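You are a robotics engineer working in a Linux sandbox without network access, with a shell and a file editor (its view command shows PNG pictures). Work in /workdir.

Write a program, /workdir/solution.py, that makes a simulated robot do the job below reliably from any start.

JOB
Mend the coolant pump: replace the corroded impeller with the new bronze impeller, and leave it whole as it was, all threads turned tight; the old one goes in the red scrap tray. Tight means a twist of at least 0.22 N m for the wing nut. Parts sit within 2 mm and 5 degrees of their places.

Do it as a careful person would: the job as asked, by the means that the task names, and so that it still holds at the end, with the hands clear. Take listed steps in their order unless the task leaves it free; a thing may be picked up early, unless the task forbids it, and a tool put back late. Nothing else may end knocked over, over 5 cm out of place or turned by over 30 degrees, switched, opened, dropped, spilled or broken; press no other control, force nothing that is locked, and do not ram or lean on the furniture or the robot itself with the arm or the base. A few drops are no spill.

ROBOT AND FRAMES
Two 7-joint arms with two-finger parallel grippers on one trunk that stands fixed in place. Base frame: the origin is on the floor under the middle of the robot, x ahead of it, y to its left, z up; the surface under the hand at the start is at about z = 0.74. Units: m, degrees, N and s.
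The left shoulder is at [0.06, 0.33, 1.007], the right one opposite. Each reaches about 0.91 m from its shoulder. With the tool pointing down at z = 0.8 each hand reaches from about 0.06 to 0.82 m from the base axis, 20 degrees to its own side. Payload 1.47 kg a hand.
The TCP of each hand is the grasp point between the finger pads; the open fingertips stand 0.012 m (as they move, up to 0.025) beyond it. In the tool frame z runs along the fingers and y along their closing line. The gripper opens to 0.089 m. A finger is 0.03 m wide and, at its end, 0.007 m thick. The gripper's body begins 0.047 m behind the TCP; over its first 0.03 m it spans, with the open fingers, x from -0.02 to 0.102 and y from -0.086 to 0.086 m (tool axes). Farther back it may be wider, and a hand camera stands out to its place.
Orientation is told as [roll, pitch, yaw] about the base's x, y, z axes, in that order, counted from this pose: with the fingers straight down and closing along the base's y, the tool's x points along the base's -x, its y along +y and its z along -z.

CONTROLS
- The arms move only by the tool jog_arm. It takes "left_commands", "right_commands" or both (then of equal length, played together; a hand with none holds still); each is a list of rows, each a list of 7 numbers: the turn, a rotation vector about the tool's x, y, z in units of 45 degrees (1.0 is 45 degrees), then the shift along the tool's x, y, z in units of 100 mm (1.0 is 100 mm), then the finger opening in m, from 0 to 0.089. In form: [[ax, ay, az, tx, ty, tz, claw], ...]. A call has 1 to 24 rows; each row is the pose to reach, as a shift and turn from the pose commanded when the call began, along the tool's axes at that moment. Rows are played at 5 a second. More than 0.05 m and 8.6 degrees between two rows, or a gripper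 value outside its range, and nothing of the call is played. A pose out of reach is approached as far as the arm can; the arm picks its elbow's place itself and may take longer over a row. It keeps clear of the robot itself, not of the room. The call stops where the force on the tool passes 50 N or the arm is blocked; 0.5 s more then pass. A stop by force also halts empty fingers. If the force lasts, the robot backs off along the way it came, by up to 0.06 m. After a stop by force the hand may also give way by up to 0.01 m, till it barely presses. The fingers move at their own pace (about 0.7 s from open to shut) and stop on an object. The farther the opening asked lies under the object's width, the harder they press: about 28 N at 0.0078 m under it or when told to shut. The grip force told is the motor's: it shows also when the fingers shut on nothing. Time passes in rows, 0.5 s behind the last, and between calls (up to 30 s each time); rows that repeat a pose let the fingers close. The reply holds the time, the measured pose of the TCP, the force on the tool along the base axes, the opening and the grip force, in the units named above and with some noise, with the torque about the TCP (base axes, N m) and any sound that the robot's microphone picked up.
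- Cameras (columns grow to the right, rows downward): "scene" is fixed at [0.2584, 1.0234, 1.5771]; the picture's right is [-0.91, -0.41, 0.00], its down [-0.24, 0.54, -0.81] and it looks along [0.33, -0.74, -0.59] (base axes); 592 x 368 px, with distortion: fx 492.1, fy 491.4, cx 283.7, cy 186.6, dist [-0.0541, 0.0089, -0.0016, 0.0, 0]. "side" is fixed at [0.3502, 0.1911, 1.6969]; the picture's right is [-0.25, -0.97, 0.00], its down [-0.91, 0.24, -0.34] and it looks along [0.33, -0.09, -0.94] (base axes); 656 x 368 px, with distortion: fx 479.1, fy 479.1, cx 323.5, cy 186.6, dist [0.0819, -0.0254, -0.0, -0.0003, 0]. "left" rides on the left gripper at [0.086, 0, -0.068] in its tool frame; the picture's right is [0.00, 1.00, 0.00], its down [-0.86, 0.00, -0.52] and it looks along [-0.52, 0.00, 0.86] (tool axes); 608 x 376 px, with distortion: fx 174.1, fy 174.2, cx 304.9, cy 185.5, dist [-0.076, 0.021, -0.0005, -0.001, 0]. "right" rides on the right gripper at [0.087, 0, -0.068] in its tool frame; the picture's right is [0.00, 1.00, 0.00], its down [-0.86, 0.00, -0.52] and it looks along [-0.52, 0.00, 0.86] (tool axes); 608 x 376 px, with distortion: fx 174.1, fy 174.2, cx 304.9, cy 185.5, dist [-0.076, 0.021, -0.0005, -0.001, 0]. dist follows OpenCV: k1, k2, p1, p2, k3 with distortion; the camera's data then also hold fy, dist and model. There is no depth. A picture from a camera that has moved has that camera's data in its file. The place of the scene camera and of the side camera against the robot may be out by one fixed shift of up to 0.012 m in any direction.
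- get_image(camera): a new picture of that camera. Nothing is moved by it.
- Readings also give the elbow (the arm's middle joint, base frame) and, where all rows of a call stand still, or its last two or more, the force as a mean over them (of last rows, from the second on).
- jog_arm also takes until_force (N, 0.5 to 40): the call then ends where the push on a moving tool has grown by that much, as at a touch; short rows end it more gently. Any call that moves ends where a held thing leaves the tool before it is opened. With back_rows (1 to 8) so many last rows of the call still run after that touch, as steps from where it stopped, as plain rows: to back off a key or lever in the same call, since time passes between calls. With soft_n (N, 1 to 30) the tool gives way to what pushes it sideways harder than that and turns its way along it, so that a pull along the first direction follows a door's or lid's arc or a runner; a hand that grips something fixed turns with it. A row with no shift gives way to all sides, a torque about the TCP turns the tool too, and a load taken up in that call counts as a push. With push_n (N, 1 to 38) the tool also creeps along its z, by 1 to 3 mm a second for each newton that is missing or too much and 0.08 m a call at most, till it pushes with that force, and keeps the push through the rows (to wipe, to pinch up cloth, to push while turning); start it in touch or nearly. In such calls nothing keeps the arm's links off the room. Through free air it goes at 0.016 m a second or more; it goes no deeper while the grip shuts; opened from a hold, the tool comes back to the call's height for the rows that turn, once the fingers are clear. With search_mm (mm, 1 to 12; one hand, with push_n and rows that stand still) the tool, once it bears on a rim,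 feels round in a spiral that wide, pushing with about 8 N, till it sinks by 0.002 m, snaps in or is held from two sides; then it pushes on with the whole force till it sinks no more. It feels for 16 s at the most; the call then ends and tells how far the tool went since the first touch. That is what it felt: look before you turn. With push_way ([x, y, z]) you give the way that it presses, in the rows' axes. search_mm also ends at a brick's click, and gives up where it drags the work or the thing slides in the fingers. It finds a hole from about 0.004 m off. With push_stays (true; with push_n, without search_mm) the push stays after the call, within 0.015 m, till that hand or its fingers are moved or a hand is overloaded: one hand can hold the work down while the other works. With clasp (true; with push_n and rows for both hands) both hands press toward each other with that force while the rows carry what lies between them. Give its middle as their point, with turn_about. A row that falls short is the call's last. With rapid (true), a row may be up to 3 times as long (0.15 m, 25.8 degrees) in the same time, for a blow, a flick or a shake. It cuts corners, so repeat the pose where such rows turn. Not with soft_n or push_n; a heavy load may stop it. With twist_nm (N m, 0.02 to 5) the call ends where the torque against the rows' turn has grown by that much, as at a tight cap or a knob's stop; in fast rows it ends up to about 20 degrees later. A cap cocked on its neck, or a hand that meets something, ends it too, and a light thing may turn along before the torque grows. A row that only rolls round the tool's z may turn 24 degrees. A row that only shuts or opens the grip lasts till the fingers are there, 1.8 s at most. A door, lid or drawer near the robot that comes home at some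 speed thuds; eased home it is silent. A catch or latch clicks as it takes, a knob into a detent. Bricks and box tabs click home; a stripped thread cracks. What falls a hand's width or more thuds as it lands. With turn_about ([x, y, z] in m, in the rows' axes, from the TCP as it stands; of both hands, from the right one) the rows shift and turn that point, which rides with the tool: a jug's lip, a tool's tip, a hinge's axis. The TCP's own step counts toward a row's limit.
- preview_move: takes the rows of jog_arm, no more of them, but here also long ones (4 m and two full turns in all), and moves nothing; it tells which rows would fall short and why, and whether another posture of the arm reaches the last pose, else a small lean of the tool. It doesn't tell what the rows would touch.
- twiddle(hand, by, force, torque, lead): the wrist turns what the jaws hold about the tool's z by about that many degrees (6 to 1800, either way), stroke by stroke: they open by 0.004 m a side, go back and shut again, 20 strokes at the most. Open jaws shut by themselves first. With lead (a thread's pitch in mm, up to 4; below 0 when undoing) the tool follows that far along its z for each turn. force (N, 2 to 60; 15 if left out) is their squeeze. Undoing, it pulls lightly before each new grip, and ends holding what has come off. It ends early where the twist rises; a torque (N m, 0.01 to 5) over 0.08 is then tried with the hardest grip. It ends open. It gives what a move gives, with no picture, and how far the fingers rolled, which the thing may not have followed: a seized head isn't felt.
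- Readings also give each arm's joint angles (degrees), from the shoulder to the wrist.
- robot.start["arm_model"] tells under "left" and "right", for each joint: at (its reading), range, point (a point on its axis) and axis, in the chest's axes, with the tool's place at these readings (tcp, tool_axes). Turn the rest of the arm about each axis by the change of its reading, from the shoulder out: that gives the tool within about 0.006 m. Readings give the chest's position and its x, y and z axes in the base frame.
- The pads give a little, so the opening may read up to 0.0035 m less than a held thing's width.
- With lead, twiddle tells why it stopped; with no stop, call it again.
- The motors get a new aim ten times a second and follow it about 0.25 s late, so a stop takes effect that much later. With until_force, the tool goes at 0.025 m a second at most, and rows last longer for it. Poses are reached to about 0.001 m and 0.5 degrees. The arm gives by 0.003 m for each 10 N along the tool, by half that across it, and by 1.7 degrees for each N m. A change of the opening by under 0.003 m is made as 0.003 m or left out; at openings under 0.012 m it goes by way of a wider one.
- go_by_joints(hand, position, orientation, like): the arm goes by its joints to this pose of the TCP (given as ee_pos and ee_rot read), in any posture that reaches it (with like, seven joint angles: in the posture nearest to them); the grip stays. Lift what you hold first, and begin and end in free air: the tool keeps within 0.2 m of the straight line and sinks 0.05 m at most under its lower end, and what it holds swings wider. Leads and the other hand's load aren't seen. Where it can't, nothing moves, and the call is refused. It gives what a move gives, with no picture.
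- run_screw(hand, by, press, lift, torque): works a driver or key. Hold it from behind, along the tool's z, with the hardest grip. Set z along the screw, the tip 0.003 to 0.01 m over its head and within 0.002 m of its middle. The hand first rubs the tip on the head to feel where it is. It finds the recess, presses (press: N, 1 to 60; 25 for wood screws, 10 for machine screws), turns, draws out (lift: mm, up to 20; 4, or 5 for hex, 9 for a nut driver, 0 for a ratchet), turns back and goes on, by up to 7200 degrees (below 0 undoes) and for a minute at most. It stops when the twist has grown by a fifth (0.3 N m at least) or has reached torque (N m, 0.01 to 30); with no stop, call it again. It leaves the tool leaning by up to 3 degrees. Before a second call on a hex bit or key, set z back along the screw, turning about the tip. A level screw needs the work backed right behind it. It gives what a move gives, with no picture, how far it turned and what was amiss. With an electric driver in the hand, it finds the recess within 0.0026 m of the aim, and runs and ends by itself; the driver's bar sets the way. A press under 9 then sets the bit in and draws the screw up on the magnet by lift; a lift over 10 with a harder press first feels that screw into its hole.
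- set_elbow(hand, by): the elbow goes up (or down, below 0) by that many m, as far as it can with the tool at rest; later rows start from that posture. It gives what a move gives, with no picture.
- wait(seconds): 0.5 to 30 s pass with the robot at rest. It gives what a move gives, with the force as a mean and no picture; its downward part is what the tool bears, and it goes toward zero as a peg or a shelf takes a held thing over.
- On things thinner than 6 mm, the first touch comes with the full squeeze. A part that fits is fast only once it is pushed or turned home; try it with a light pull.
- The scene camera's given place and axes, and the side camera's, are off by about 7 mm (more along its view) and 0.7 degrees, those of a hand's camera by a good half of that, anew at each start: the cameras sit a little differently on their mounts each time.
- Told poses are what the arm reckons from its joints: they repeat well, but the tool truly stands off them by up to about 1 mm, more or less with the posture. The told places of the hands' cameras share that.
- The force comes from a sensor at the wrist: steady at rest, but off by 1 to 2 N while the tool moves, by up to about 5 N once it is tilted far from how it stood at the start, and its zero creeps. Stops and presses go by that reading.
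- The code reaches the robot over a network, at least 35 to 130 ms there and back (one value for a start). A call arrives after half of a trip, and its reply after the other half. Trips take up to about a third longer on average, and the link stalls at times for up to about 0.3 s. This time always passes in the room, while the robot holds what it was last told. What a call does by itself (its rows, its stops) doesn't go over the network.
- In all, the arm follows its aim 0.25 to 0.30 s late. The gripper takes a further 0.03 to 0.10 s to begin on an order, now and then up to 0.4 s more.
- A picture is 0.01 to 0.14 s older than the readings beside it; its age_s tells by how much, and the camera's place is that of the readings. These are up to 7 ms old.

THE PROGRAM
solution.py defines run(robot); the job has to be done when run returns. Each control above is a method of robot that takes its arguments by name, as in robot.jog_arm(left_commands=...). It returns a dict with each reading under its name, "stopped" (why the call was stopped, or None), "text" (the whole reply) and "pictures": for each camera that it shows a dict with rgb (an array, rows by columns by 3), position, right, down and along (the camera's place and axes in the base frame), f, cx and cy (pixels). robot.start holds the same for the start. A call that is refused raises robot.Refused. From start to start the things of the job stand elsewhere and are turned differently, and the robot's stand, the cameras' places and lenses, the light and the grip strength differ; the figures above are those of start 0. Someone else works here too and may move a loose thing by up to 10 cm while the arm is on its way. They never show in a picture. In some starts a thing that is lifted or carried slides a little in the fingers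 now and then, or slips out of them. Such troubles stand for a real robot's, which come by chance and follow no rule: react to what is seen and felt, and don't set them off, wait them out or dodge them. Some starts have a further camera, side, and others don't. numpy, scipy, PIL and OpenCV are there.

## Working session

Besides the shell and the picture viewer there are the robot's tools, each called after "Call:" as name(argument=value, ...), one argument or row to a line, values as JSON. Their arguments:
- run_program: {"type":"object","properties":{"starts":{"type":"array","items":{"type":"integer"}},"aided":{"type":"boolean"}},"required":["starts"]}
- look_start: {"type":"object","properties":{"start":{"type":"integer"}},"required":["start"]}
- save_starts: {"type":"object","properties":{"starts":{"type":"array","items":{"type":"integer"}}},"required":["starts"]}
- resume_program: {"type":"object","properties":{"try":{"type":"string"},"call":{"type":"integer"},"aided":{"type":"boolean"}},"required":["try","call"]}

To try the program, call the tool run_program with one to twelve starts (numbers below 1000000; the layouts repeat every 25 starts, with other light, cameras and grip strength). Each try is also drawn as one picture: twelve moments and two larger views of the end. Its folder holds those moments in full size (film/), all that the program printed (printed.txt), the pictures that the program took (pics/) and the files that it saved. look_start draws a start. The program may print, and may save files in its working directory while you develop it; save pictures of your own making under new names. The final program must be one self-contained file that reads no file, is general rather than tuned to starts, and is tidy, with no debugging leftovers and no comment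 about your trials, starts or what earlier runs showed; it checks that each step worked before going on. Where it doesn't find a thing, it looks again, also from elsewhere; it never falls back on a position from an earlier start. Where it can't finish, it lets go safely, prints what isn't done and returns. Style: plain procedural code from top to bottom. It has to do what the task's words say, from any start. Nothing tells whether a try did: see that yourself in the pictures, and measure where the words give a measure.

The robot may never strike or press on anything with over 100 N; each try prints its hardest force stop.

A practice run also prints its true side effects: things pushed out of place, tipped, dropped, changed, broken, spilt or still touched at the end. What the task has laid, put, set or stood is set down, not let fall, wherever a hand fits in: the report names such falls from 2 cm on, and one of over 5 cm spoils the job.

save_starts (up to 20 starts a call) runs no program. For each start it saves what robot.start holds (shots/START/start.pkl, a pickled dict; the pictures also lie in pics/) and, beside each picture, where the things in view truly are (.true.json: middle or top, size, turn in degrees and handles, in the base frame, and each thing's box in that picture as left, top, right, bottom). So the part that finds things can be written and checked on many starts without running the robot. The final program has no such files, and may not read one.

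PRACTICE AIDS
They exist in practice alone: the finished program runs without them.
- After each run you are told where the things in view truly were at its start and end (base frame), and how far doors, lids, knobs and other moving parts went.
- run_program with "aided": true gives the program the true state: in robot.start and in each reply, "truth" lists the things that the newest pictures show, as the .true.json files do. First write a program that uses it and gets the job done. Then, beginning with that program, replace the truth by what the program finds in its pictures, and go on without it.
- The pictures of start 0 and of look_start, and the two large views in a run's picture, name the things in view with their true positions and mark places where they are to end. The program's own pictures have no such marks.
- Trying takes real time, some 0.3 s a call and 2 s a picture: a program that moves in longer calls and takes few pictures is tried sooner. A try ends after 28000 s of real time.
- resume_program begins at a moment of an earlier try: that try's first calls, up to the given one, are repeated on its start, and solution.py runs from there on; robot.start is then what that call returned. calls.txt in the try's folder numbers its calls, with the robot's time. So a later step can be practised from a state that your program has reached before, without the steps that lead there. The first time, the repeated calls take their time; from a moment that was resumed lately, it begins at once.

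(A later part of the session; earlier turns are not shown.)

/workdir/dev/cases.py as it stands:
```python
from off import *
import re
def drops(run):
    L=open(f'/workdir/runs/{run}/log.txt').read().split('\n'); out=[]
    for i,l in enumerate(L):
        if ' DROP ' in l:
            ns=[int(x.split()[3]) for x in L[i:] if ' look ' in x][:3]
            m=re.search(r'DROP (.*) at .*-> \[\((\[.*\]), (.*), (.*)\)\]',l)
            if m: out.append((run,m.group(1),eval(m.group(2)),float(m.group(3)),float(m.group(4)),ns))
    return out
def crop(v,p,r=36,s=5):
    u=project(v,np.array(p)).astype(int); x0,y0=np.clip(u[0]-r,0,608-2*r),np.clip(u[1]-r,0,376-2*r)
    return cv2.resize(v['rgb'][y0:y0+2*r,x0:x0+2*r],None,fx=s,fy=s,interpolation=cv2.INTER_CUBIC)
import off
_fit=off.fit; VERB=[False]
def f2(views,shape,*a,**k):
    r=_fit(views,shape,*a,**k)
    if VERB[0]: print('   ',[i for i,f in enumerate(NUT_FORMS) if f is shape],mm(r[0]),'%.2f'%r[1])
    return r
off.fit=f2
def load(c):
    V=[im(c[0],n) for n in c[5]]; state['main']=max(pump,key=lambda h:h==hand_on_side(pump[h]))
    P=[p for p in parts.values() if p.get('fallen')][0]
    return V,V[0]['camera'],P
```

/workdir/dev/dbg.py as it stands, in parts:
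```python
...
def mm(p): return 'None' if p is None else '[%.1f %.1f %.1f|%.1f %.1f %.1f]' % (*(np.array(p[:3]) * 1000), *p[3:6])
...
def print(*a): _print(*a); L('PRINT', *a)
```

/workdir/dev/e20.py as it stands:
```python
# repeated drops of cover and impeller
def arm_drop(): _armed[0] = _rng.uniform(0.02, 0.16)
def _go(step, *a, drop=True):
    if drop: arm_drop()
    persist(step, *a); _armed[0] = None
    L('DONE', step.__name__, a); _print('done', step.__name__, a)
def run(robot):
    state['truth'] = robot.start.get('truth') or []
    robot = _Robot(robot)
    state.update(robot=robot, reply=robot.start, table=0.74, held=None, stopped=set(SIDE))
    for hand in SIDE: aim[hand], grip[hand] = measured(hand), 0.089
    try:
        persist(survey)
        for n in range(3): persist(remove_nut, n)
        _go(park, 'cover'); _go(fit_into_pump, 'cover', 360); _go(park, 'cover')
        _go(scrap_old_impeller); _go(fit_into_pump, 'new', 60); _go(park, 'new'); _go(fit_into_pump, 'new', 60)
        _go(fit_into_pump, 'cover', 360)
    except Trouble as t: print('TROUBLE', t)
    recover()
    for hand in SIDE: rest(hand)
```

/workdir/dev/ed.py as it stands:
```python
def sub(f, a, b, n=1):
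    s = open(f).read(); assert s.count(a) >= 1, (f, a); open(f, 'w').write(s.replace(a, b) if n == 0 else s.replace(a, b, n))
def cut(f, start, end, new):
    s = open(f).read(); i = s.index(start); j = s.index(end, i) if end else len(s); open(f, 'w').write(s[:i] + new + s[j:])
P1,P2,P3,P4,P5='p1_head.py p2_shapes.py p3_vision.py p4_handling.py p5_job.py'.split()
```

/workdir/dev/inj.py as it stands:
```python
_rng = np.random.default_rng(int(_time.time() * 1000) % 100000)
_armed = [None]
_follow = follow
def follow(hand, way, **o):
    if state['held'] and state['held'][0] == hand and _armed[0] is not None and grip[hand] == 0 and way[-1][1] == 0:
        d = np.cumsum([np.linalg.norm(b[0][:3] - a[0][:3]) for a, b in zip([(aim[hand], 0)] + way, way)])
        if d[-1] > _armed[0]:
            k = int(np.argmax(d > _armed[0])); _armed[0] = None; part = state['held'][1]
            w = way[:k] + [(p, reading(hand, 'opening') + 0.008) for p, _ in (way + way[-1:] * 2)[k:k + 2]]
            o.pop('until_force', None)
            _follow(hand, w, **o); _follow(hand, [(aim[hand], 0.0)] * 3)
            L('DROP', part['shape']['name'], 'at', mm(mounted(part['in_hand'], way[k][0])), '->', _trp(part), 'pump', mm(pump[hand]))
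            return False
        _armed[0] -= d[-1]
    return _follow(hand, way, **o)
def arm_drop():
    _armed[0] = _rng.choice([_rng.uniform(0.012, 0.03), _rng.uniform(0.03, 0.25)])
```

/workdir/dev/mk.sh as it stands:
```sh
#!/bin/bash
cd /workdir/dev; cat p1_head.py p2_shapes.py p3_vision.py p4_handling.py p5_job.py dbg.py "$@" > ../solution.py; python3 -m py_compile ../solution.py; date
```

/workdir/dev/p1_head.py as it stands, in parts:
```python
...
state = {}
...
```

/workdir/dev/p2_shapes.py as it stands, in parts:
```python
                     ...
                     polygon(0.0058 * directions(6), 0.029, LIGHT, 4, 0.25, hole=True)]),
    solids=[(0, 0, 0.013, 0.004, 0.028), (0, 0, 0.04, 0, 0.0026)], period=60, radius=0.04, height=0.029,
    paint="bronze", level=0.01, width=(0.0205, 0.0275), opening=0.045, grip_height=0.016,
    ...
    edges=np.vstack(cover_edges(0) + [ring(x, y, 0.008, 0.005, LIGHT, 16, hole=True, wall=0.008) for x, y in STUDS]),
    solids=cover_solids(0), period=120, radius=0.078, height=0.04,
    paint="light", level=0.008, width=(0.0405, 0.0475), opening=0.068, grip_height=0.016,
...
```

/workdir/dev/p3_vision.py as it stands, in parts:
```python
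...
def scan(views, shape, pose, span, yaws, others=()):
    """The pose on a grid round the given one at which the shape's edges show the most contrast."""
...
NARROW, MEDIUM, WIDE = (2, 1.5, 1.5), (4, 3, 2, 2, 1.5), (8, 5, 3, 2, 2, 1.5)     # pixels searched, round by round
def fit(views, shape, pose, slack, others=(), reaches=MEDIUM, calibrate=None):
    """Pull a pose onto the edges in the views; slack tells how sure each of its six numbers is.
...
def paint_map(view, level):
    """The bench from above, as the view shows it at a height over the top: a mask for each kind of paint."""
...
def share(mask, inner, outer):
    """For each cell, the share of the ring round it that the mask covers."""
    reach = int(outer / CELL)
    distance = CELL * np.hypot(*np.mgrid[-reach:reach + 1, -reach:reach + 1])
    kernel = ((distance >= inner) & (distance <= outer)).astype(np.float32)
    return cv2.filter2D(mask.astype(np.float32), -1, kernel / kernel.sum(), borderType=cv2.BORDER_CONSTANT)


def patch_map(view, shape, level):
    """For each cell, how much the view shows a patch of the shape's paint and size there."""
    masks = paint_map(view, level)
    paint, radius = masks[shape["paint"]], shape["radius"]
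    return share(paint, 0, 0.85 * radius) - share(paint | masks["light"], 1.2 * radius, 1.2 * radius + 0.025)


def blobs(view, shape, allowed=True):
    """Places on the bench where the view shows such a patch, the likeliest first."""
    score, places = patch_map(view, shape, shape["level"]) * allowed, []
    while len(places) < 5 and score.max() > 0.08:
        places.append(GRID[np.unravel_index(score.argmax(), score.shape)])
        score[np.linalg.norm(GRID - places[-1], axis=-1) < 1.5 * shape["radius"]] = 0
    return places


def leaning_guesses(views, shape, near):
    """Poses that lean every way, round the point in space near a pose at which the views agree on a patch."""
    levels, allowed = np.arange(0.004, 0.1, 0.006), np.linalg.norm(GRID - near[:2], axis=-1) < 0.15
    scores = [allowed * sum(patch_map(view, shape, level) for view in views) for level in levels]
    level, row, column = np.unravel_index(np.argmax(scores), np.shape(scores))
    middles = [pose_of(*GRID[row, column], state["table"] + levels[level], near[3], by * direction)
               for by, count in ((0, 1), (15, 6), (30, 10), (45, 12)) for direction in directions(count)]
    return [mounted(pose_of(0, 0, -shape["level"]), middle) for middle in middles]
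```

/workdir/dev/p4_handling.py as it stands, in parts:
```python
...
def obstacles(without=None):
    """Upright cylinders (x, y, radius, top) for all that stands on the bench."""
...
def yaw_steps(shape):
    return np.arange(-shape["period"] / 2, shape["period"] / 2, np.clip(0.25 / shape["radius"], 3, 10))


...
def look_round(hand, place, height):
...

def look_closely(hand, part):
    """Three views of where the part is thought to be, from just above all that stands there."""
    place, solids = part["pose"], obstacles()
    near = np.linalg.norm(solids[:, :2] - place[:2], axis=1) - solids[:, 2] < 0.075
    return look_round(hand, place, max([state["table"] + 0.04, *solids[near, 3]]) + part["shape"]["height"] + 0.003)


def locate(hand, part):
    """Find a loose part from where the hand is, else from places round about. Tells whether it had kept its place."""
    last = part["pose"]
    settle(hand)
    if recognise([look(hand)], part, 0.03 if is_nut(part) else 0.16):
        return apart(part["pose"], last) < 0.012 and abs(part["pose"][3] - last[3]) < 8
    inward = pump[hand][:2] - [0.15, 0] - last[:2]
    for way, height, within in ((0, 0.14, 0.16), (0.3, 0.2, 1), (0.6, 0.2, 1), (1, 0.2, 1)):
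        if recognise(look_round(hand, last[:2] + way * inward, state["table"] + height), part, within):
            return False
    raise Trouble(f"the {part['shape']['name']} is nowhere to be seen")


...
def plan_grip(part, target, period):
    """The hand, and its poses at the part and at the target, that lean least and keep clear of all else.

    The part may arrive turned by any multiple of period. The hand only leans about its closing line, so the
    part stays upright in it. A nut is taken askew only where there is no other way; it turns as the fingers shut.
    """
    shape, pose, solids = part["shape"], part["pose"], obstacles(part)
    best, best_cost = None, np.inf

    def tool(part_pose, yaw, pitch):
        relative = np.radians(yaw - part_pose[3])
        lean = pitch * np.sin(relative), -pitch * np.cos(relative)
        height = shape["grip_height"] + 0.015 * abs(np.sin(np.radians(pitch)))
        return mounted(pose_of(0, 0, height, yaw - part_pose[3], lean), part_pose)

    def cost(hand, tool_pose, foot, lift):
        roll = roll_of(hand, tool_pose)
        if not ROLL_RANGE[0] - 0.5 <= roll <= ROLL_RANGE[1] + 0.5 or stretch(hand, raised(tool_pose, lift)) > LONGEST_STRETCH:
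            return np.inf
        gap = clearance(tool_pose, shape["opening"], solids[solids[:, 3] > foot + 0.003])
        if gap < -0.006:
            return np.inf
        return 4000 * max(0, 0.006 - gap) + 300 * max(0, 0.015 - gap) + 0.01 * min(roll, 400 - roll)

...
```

View /workdir/v/a.png

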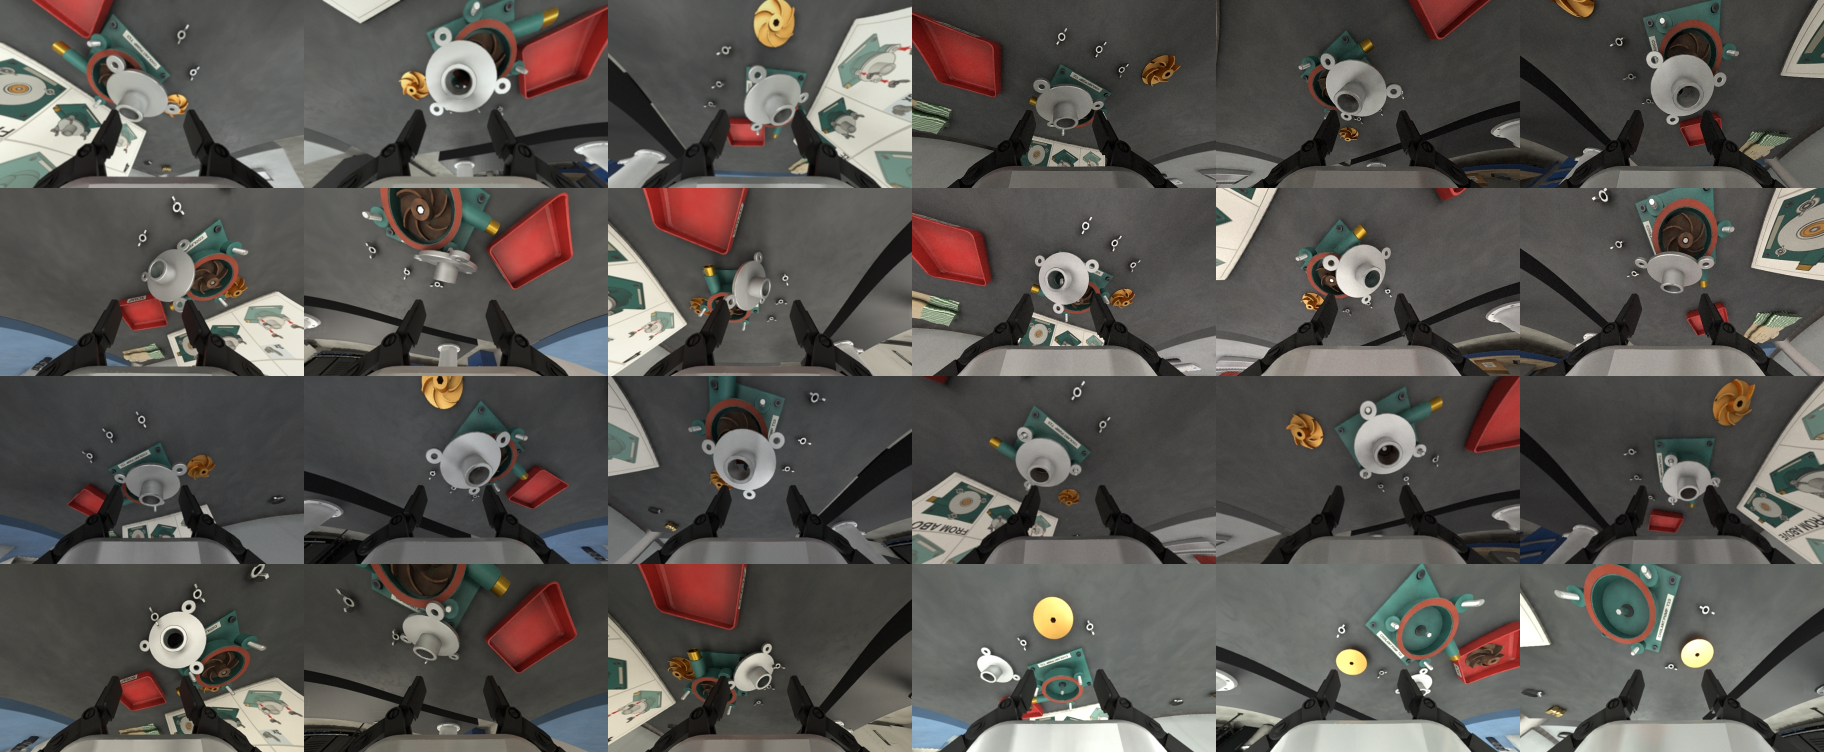

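```bash
cd /workdir/dev; cat > /tmp/v.py <<'E'
import sys; sys.path.insert(0,'/workdir/dev')
from cases import *
from multiprocessing import Pool
cv2.setNumThreads(1)
def job(c):
    try: V,h,P=load(c)
    except IndexError: return None
    sh=P['shape']; last=P['pose']; t0=time.time()
    G=leaning_guesses(V,dict(sh,radius=min(sh['radius'],0.056)),last)
    R=[fit(V,sh,scan(V,sh,g,0.012,yaw_steps(sh)),[0.008,0.008,0.008,5,8,8],(),WIDE) for g in G]
    R.sort(key=lambda r:-r[1])
    return f"{c[:5]} mid {mm(G[0])} -> {mm(R[0][0])} "+' '.join('%.2f'%r[1] for r in R[:4])+' %.1fs'%(time.time()-t0)
C=[c for run in sorted(glob.glob('/workdir/runs/02[89]_start*')) for c in drops(run.split('/')[-1]) if len(c[5])==3 and c[1]!='wing nut' and (c[4]>0 or c[2][2]>0.825)]
with Pool(4) as p:
    for r in p.imap(job,C):
        if r: print(r)
E
nproc; OMP_NUM_THREADS=1 python3 /tmp/v.py
```

```text
2
('028_start1', 'cover', [0.635, 0.198, 0.816], -85.0, 30.0) mid [624.0 184.0 807.5|15.1 0.0 0.0] -> [629.2 189.0 796.8|7.9 -26.7 -14.4] 0.81 0.39 0.38 0.38 20.2s
('028_start13', 'cover', [0.583, 0.096, 0.817], -91.0, 32.0) mid [576.0 80.0 802.2|9.0 0.0 0.0] -> [578.2 86.5 797.6|2.6 -27.2 -15.8] 0.89 0.89 0.89 0.89 19.4s
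('028_start2', 'corroded impeller', [0.7, -0.112, 0.763], -132.0, 13.0) mid [696.0 -108.0 738.5|-4.6 0.0 0.0] -> [695.6 -111.3 747.6|-41.9 6.1 11.9] 0.88 0.87 0.87 0.87 11.8s
('028_start3', 'corroded impeller', [0.601, -0.192, 0.758], -63.0, 151.0) mid [592.0 -196.0 745.8|-4.2 0.0 0.0] -> [595.6 -190.3 767.4|-11.2 -8.2 -26.3] 0.31 0.22 0.21 0.20 11.6s
('028_start8', 'corroded impeller', [0.626, 0.0, 0.817], -90.0, 5.0) mid [624.0 4.0 800.1|-0.4 0.0 0.0] -> [626.2 1.8 803.0|0.7 5.0 -0.4] 0.81 0.80 0.80 0.80 11.9s
('029_start0', 'cover', [0.541, 0.078, 0.765], -76.0, 4.0) mid [536.0 72.0 760.3|-9.8 0.0 0.0] -> [532.3 75.6 743.5|13.7 0.3 -4.0] 0.94 0.94 0.94 0.94 20.1s
('029_start0', 'corroded impeller', [0.672, 0.097, 0.821], -88.0, 8.0) mid [676.0 96.0 800.3|-7.4 0.0 0.0] -> [672.2 99.2 808.5|3.2 8.2 1.4] 0.82 0.82 0.81 0.81 11.0s
('029_start1', 'cover', [0.654, 0.177, 0.838], -87.0, 16.0) mid [636.0 180.0 819.5|7.5 0.0 0.0] -> [647.3 176.7 819.3|4.1 0.1 17.4] 0.77 0.76 0.76 0.70 19.7s
('029_start10', 'corroded impeller', [0.576, -0.127, 0.818], -134.0, 2.0) mid [580.0 -124.0 793.5|-1.1 0.0 0.0] -> [576.9 -126.8 803.4|16.4 2.2 -1.5] 0.83 0.83 0.83 0.83 11.2s
('029_start10', 'bronze impeller', [0.588, -0.091, 0.823], 27.0, 35.0) mid [576.0 -96.0 805.5|-60.1 0.0 0.0] -> [582.2 -97.4 811.4|-60.2 -24.0 24.9] 0.73 0.73 0.73 0.72 10.2s
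('029_start2', 'bronze impeller', [0.444, 0.028, 0.754], 157.0, 180.0) mid [456.0 12.0 732.8|20.0 0.0 0.0] -> [449.1 24.7 740.5|2.5 -6.3 -12.7] 0.16 0.16 0.15 0.15 10.8s
('029_start3', 'cover', [0.584, -0.177, 0.779], -91.0, 17.0) mid [580.0 -184.0 759.6|-11.9 0.0 0.0] -> [580.0 -178.2 755.8|-0.6 -1.7 -17.1] 0.92 0.92 0.92 0.92 18.6s
('029_start3', 'corroded impeller', [0.684, -0.119, 0.818], -98.0, 5.0) mid [684.0 -112.0 793.6|-2.9 0.0 0.0] -> [683.8 -118.4 804.5|-8.0 4.4 2.2] 0.85 0.84 0.84 0.84 11.1s
('029_start3', 'bronze impeller', [0.638, -0.046, 0.823], -137.0, 33.0) mid [636.0 -40.0 805.6|-46.9 0.0 0.0] -> [632.3 -40.4 811.9|-46.5 24.3 22.6] 0.70 0.70 0.70 0.70 11.2s
('029_start4', 'cover', [0.529, -0.178, 0.77], -80.0, 7.0) mid [520.0 -172.0 759.3|-12.1 0.0 0.0] -> [518.6 -176.8 748.7|10.2 5.8 -4.6] 0.93 0.93 0.93 0.93 17.6s
('029_start4', 'cover', [0.541, -0.137, 0.807], -85.0, 59.0) mid [552.0 -124.0 789.3|-10.1 0.0 0.0] -> [552.0 -132.3 786.5|-0.2 10.0 -57.7] 0.71 0.70 0.24 0.20 18.3s
('029_start5', 'cover', [0.647, 0.014, 0.843], -102.0, 8.0) mid [628.0 20.0 825.0|5.3 0.0 0.0] -> [635.5 16.9 820.5|-11.1 8.5 5.6] 0.89 0.89 0.89 0.89 19.4s
('029_start6', 'cover', [0.511, -0.069, 0.792], -83.0, 32.0) mid [512.0 -68.0 778.1|-5.8 0.0 0.0] -> [511.9 -69.4 769.4|7.6 2.6 -32.2] 0.90 0.89 0.89 0.50 20.1s
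('029_start7', 'cover', [0.56, 0.204, 0.767], -81.0, 9.0) mid [548.0 196.0 760.1|11.1 0.0 0.0] -> [548.2 199.3 748.0|8.5 -8.5 1.4] 0.95 0.95 0.95 0.95 19.8s
('029_start7', 'corroded impeller', [0.621, -0.001, 0.816], -93.0, 5.0) mid [620.0 4.0 794.1|-2.1 0.0 0.0] -> [621.0 1.6 803.0|-2.9 5.0 -0.3] 0.81 0.81 0.81 0.81 11.5s
('029_start8', 'cover', [0.602, 0.039, 0.84], -87.0, 10.0) mid [584.0 32.0 826.4|-5.1 0.0 0.0] -> [589.0 36.8 822.4|2.1 -7.7 7.2] 0.88 0.87 0.87 0.87 14.5s
('029_start9', 'cover', [0.582, -0.031, 0.819], -64.0, 31.0) mid [580.0 -24.0 808.1|-6.4 0.0 0.0] -> [576.9 -24.8 797.6|21.8 26.6 -15.5] 0.92 0.42 0.36 0.31 13.0s
```

```bash
cd /workdir/runs; awk '/DROP/{f=1} f' 029_start11/log.txt | grep -v '   fit' | cut -c1-210 | head -40; echo; grep -E 'DROP|FOUND|PRINT|DONE' 029_start0/log.txt | cut -c1-200 | tail -28
```

```text
 385.4 #157 DROP cover at [597.1 99.7 837.9|2.0 0.1 -0.1] -> [([0.621, 0.08, 0.824], -90.0, 0)] pump [609.7 79.6 738.8|-0.2 -0.0 -0.0]
 385.4 #157 PRINT the cover slipped out of the fingers; trying again
 385.4 #157 RECOVER [0.0, 0.0299] [('bronze impeller', [0.71, 0.232, 0.754], 0), ('pump cover', [0.621, 0.08, 0.824], 0), ('wing nut', [0.465, 0.053, 0.75], 0), ('wing nut', [0.472, 0.137, 0.75], 0), ('wing nut
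 387.7 #159   fingers 0.046 l [584.1 119.5 853.7|9.9 -0.1 -0.1] F [0.5, 0.6, 0.0] T [-0.08, 0.08, 0.0] o 0.0464 0.1
 391.1 #164    look 12 left
 393.9 #167    look 13 left
 396.6 #170    look 14 left
 402.0 #174    look 15 left
 404.8 #177    look 16 left
 407.6 #180    look 17 left
 407.6 #180   FOUND cover [609.3 79.4 802.5|-0.2 0.0 -0.0] False [([0.621, 0.08, 0.824], -90.0, 0)]
 407.6 #180   plan cover [609.3 79.4 802.5|-0.2 0.0 -0.0] ('left', '[609.3 79.4 818.5|5.5 0.0 -0.0]', '[496.0 260.0 754.8|25.5 0.0 0.0]') cpu 0.1
 418.2 #186   fingers 0.000 l [609.3 79.2 818.5|5.5 0.0 0.0] F [-0.9, 1.5, 1.9] T [0.08, 0.11, 0.04] o 0.0435 28.5
 421.4 #189    !! jog_arm ['stopped in row 5 (left hand): the held thing left the tool; the commanded pose is now the measured one']
 423.0 #189 PRINT the cover slipped out of the fingers; trying again
 423.0 #189 RECOVER [0.0, 0.0299] [('bronze impeller', [0.71, 0.232, 0.754], 0), ('pump cover', [0.587, 0.127, 0.827], 9), ('wing nut', [0.465, 0.053, 0.75], 0), ('wing nut', [0.472, 0.137, 0.75], 0), ('wing nu
 425.2 #191   fingers 0.046 l [547.6 176.7 853.5|16.2 0.2 0.1] F [0.4, 0.4, 0.0] T [-0.06, 0.06, 0.0] o 0.0461 0.0
 429.5 #197    look 18 left
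 432.3 #200    look 19 left
 435.0 #203    look 20 left
 450.1 #205    look 21 left
 455.1 #209    look 22 left
 457.9 #212    look 23 left
 460.6 #215    look 24 left
 468.8 #219    look 25 left
 471.5 #222    look 26 left
 474.2 #225    look 27 left
 483.4 #228    look 28 left
 486.1 #231    look 29 left
 488.8 #234    look 30 left
 499.0 #237    look 31 left
 501.7 #240    look 32 left
 504.4 #243    look 33 left
 504.4 #243 PRINT TROUBLE the cover is nowhere to be seen
 504.4 #243 RECOVER [0.08, 0.0299] [('bronze impeller', [0.71, 0.232, 0.754], 0), ('pump cover', [0.587, 0.127, 0.827], 9), ('wing nut', [0.465, 0.053, 0.75], 0), ('wing nut', [0.472, 0.137, 0.75], 0), ('wing n

 573.7 #285   FOUND cover [661.4 130.7 804.1|-0.4 0.1 -0.2] False [([0.672, 0.13, 0.824], -90.0, 0)]
 599.8 #301 DONE park ('cover',)
 619.3 #314 DROP corroded impeller at [665.1 81.2 837.4|-4.9 -0.2 -0.1] -> [([0.672, 0.097, 0.821], -88.0, 8)] pump [661.3 130.6 740.3|0.1 0.0 -0.0]
 619.3 #314 PRINT the corroded impeller slipped out of the fingers; trying again
 647.7 #337   FOUND corroded impeller [672.1 99.6 808.0|2.9 7.6 2.0] True [([0.672, 0.097, 0.821], -88.0, 8)]
 686.2 #360 DONE scrap_old_impeller ()
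 708.4 #374 DROP bronze impeller at [706.9 348.2 839.2|-21.6 -0.3 0.3] -> [([0.713, 0.374, 0.754], -102.0, 0)] pump [661.3 130.6 740.3|0.1 0.0 -0.0]
 708.4 #374 PRINT the bronze impeller slipped out of the fingers; trying again
 735.1 #396   FOUND bronze impeller [713.4 374.1 740.9|-11.7 0.0 0.2] True [([0.713, 0.374, 0.754], -102.0, 0)]
 772.9 #418 DONE fit_into_pump ('new', 60)
 785.0 #426 PRINT the bronze impeller slipped out of the fingers; trying again
 797.7 #440   FOUND bronze impeller [660.6 130.8 783.8|0.2 0.1 -0.0] False [([0.66, 0.13, 0.797], 150.0, 0)]
 813.2 #450 DROP bronze impeller at [660.3 130.7 839.9|0.1 0.1 0.1] -> [([0.66, 0.13, 0.797], 150.0, 0)] pump [661.3 130.6 740.3|0.1 0.0 -0.0]
 813.2 #450 PRINT the bronze impeller slipped out of the fingers; trying again
 825.3 #463   FOUND bronze impeller [660.6 130.3 783.8|0.2 0.1 0.0] False [([0.66, 0.13, 0.797], 150.0, 0)]
 851.0 #480 DONE park ('new',)
 865.8 #494 DROP bronze impeller at [594.2 259.3 840.7|7.0 -0.3 0.2] -> [([0.585, 0.275, 0.754], 164.0, 0)] pump [661.3 130.6 740.3|0.1 0.0 -0.0]
 865.8 #494 PRINT the bronze impeller slipped out of the fingers; trying again
 893.4 #517   FOUND bronze impeller [585.4 275.3 740.8|14.1 -0.0 -0.0] True [([0.585, 0.275, 0.754], 164.0, 0)]
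 909.2 #526 PRINT the bronze impeller slipped out of the fingers; trying again
 922.4 #540   FOUND bronze impeller [586.0 275.0 740.8|19.4 -0.1 0.1] True [([0.585, 0.275, 0.754], 169.0, 0)]
 937.8 #549 PRINT the bronze impeller slipped out of the fingers; trying again
 950.9 #563   FOUND bronze impeller [586.4 274.8 740.8|17.7 0.0 0.2] True [([0.586, 0.275, 0.754], 168.0, 0)]
 990.5 #585 DONE fit_into_pump ('new', 60)
1006.7 #597 DROP cover at [499.9 -48.1 796.6|-20.5 0.2 -0.0] -> [([0.509, -0.052, 0.76], -109.0, 0)] pump [661.3 130.6 740.3|0.1 0.0 -0.0]
1006.7 #597 PRINT the cover slipped out of the fingers; trying again
1019.1 #610   FOUND cover [499.3 -48.1 740.0|-18.6 0.1 -0.1] True [([0.509, -0.052, 0.76], -109.0, 0)]
1054.7 #631 DONE fit_into_pump ('cover', 360)
```

```bash
cd /workdir/runs; awk '$1>773 && $1<787 || $1>893 && $1<912 || $1>922 && $1<940' 029_start0/log.txt | cut -c1-200 | grep -v RECOVER | head -50; grep -c 'left the tool' 029_start*/log.txt
```

```text
 782.7 #425   fingers 0.000 l [661.3 130.7 799.3|21.8 -0.0 0.1] F [-1.6, 1.8, 0.9] T [0.03, -0.03, 0.0] o 0.0236 27.6
 782.7 #426    !! jog_arm ['stopped in row 10 (left hand): the held thing left the tool; the commanded pose is now the measured one']
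 785.0 #426 PRINT the bronze impeller slipped out of the fingers; trying again
 893.4 #517    look 69 left
 893.4 #517      fit bronze impeller [585.4 275.3 740.8|14.1 -0.0 0.0] d [-0.6 -0.7  0.5] q 0.87 
 893.4 #517      fit bronze impeller [585.4 275.3 740.8|14.1 -0.0 -0.0] d [-0.6 -5.2  0.2] q 0.87 
 893.4 #517      fit bronze impeller [585.4 275.4 740.8|14.1 -0.0 0.0] d [ 3.7 -1.9  0.2] q 0.87 
 893.4 #517      fit bronze impeller [585.4 275.3 740.8|14.1 -0.0 0.0] d [5.7 2.6 0.2] q 0.87 
 893.4 #517      fit bronze impeller [585.4 275.3 740.8|14.1 -0.0 -0.0] d [-0.6  7.9  0.2] q 0.87 
 893.4 #517      fit bronze impeller [585.4 275.3 740.8|14.1 -0.0 -0.0] d [-6.8  2.6  0.2] q 0.87 
 893.4 #517      fit bronze impeller [585.4 275.3 740.8|14.1 -0.0 -0.0] d [-6.8 -3.9  0.2] q 0.87 
 893.4 #517      fit bronze impeller [586.0 274.6 745.3|33.6 29.2 -1.2] d [-0.  -0.4  3.7] q 0.26 
 893.4 #517      fit bronze impeller [585.9 274.9 743.3|33.3 23.7 15.5] d [0.8 0.8 1.7] q 0.26 
 893.4 #517      fit bronze impeller [584.8 275.6 740.9|1.2 13.3 27.3] d [-0.4  2.1 -0.8] q 0.30 
 893.4 #517      fit bronze impeller [571.1 270.8 743.2|30.1 -9.1 26.9] d [-0.1  0.4  1.5] q 0.27 
 893.4 #517      fit bronze impeller [585.9 276.7 743.4|34.9 -25.5 13.3] d [0.8 0.7 1.7] q 0.28 
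 893.4 #517      fit bronze impeller [585.6 273.7 741.0|13.5 -3.4 -0.1] d [-0.4 12.7 -0.6] q 0.48 
 893.4 #517      fit bronze impeller [585.4 275.3 740.8|14.1 -0.0 -0.0] d [-7.5 11.4 -0.8] q 0.87 
 893.4 #517      fit bronze impeller [585.1 275.0 742.4|27.0 -2.2 -17.1] d [-1.7  0.6  0.8] q 0.30 
 893.4 #517      fit bronze impeller [594.1 280.3 741.7|34.0 9.4 -16.4] d [-4.6  0.8  0.1] q 0.31 
 893.4 #517      fit bronze impeller [584.2 271.7 741.0|-11.5 18.5 -16.3] d [-0.7 -2.3 -0.6] q 0.28 
 893.4 #517      fit bronze impeller [586.2 283.4 741.8|24.8 47.9 -5.0] d [ 0.2  2.4 -1.4] q 0.25 
 893.4 #517      fit bronze impeller [588.1 273.4 744.7|-7.0 34.6 21.9] d [-0.4 -0.7  1.4] q 0.23 
 893.4 #517      fit bronze impeller [585.6 274.0 739.1|-18.0 20.7 35.0] d [ 1.7  0.4 -4.2] q 0.22 
 893.4 #517      fit bronze impeller [588.5 275.1 745.1|-4.0 3.0 43.5] d [-0.4  1.1  1.9] q 0.27 
 893.4 #517      fit bronze impeller [589.1 276.6 743.6|26.2 -20.0 36.9] d [1.2 0.1 0.4] q 0.22 
 893.4 #517      fit bronze impeller [587.6 281.4 741.9|-1.2 -37.3 17.3] d [-0.9 -0.4 -1.3] q 0.23 
 893.4 #517      fit bronze impeller [585.9 277.3 741.6|30.8 -42.3 -1.9] d [ 1.9  0.4 -1.6] q 0.28 
 893.4 #517      fit bronze impeller [583.0 279.5 743.6|39.9 -42.2 -21.0] d [-0.6 -2.4  0.4] q 0.26 
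 893.4 #517      fit bronze impeller [581.0 275.4 743.7|-14.4 -26.2 -31.7] d [-1.1 -1.1  0.5] q 0.23 
 893.4 #517      fit bronze impeller [590.8 275.4 740.2|22.4 -2.9 -38.3] d [-2.3  1.4 -3. ] q 0.24 
 893.4 #517      fit bronze impeller [585.4 276.2 740.6|-18.3 19.2 -35.0] d [ 1.3 -1.4 -2.6] q 0.27 
 893.4 #517      fit bronze impeller [584.9 273.0 744.9|-9.8 37.0 -19.4] d [ 1.4 -1.1  1.7] q 0.27 
 893.4 #517   FOUND bronze impeller [585.4 275.3 740.8|14.1 -0.0 -0.0] True [([0.585, 0.275, 0.754], 164.0, 0)]
 893.4 #517   plan bronze impeller [585.4 275.3 740.8|14.1 -0.0 -0.0] ('left', '[585.4 275.4 756.8|64.1 -0.0 -0.0]', '[661.3 130.6 799.3|290.0 0.0 0.0]') cpu 0.1
 903.1 #521    look 70 left
 903.1 #521      fit bronze impeller [585.7 275.5 740.6|13.7 -0.2 0.1] d [0.2 0.2 0.3] q 0.88 
 903.1 #521   located bronze impeller True [585.7 275.5 740.6|13.7 -0.2 0.1] [([0.585, 0.275, 0.754], 164.0, 0)]
 907.1 #524   fingers 0.000 l [586.1 275.4 756.9|64.1 0.0 0.1] F [-1.2, 0.3, 0.7] T [-0.01, -0.14, -0.04] o 0.0236 27.9
 908.1 #526    !! jog_arm ['stopped in row 2 (left hand): the held thing left the tool; the commanded pose is now the measured one']
 909.2 #526 PRINT the bronze impeller slipped out of the fingers; trying again
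 911.5 #528   fingers 0.046 l [585.6 275.4 791.6|64.2 0.1 0.0] F [-0.4, 0.2, 0.4] T [-0.02, -0.06, -0.02] o 0.0459 0.1
 922.4 #540    look 73 left
 922.4 #540      fit bronze impeller [586.0 275.0 740.8|19.4 -0.1 0.1] d [-0.   1.   0.5] q 0.85 
 922.4 #540      fit bronze impeller [586.0 275.0 740.8|19.4 -0.1 0.1] d [-0.  -5.6  0.2] q 0.85 
 922.4 #540      fit bronze impeller [586.0 275.0 740.8|19.4 -0.1 0.1] d [ 4.2 -2.3  0.2] q 0.85 
 922.4 #540      fit bronze impeller [586.0 275.0 740.8|19.4 -0.1 0.1] d [6.2 2.3 0.2] q 0.86 
 922.4 #540      fit bronze impeller [586.0 275.0 740.8|19.4 -0.1 0.1] d [-0.   7.6  0.2] q 0.86 
 922.4 #540      fit bronze impeller [586.0 275.0 740.8|19.4 -0.1 0.1] d [-4.3  4.3  0.2] q 0.85 
 922.4 #540      fit bronze impeller [586.0 275.0 740.8|19.4 -0.1 0.1] d [-6.3 -4.3  0.2] q 0.86 
029_start0/log.txt:3
029_start1/log.txt:0
029_start10/log.txt:0
029_start11/log.txt:1
029_start2/log.txt:0
029_start3/log.txt:0
029_start4/log.txt:0
029_start5/log.txt:0
029_start6/log.txt:0
029_start7/log.txt:1
029_start8/log.txt:0
029_start9/log.txt:0
```

```bash
cd /workdir/dev; cat > /tmp/edit.py <<'E'
exec(open('ed.py').read())
cut(P3,'def patch_map(','    while len(places)','''def patch_map(view, paint, radius, level):
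    """For each cell, how much the view shows a patch of that paint and size there."""
    masks = paint_map(view, level)
    return share(masks[paint], 0, 0.85 * radius) - share(masks[paint] | masks["light"], 1.2 * radius, 1.2 * radius + 0.025)


def blobs(view, shape, allowed=True):
    """Places on the bench where the view shows a patch like the shape, the likeliest first."""
    score, places = patch_map(view, shape["paint"], shape["radius"], shape["level"]) * allowed, []
''')
sub(P3,'sum(patch_map(view, shape, level) for view in views)','sum(patch_map(view, shape["paint"], shape["disc"], level) for view in views)')
sub(P3,'at which the views agree on a patch."""','at which the views agree on the shape\'s disc."""')
sub(P2,'period=60, radius=0.04, height=0.029,','period=60, radius=0.04, disc=0.04, height=0.029,')
sub(P2,'period=120, radius=0.078, height=0.04,','period=120, radius=0.078, disc=0.055, height=0.04,')
cut(P4,'def look_closely(','def locate(','''def look_closely(hand, part):
    """Three views of where the part is thought to be, from so high that it may lie on all that stands there."""
    shape, place, solids = part["shape"], part["pose"], obstacles(part)
    near = np.linalg.norm(solids[:, :2] - place[:2], axis=1) - solids[:, 2] < 0.075
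    floor = max([state["table"] + 0.04, place[2], *solids[near, 3]])
    return look_round(hand, place, floor + max(shape["height"], 0.8 * shape["radius"]) + 0.003)


''')
sub(P4,'shape, pose, solids = part["shape"], part["pose"], obstacles(part)\n    best,','shape, pose, solids = part["shape"], part["pose"], np.vstack([obstacles(part), (0, 0, 2, state["table"])])\n    best,')
sub(P4,'solids[solids[:, 3] > foot + 0.003])','solids[(solids[:, 3] > foot + 0.003) | (solids[:, 3] < foot - 0.015)])')
E
python3 /tmp/edit.py; grep -n "look_closely" p?_*.py
```

```text
p4_handling.py:155:def look_closely(hand, part):
p4_handling.py:202:        last, views = part["pose"], look_closely(use(hand), part)
p5_job.py:62:        if nut["doubtful"] and not seen_on_seat(look_closely(hand, nut), hand, nut):
p5_job.py:131:        seen_on_seat(look_closely(hand, nut), hand, nut)
```

```bash
cd /workdir/dev; sed -i 's/_rng.uniform(0.02, 0.16)/_rng.uniform(0.05, 0.15)/' e20.py; ./mk.sh inj.py e20.py
```

```text
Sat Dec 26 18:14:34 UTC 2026
```

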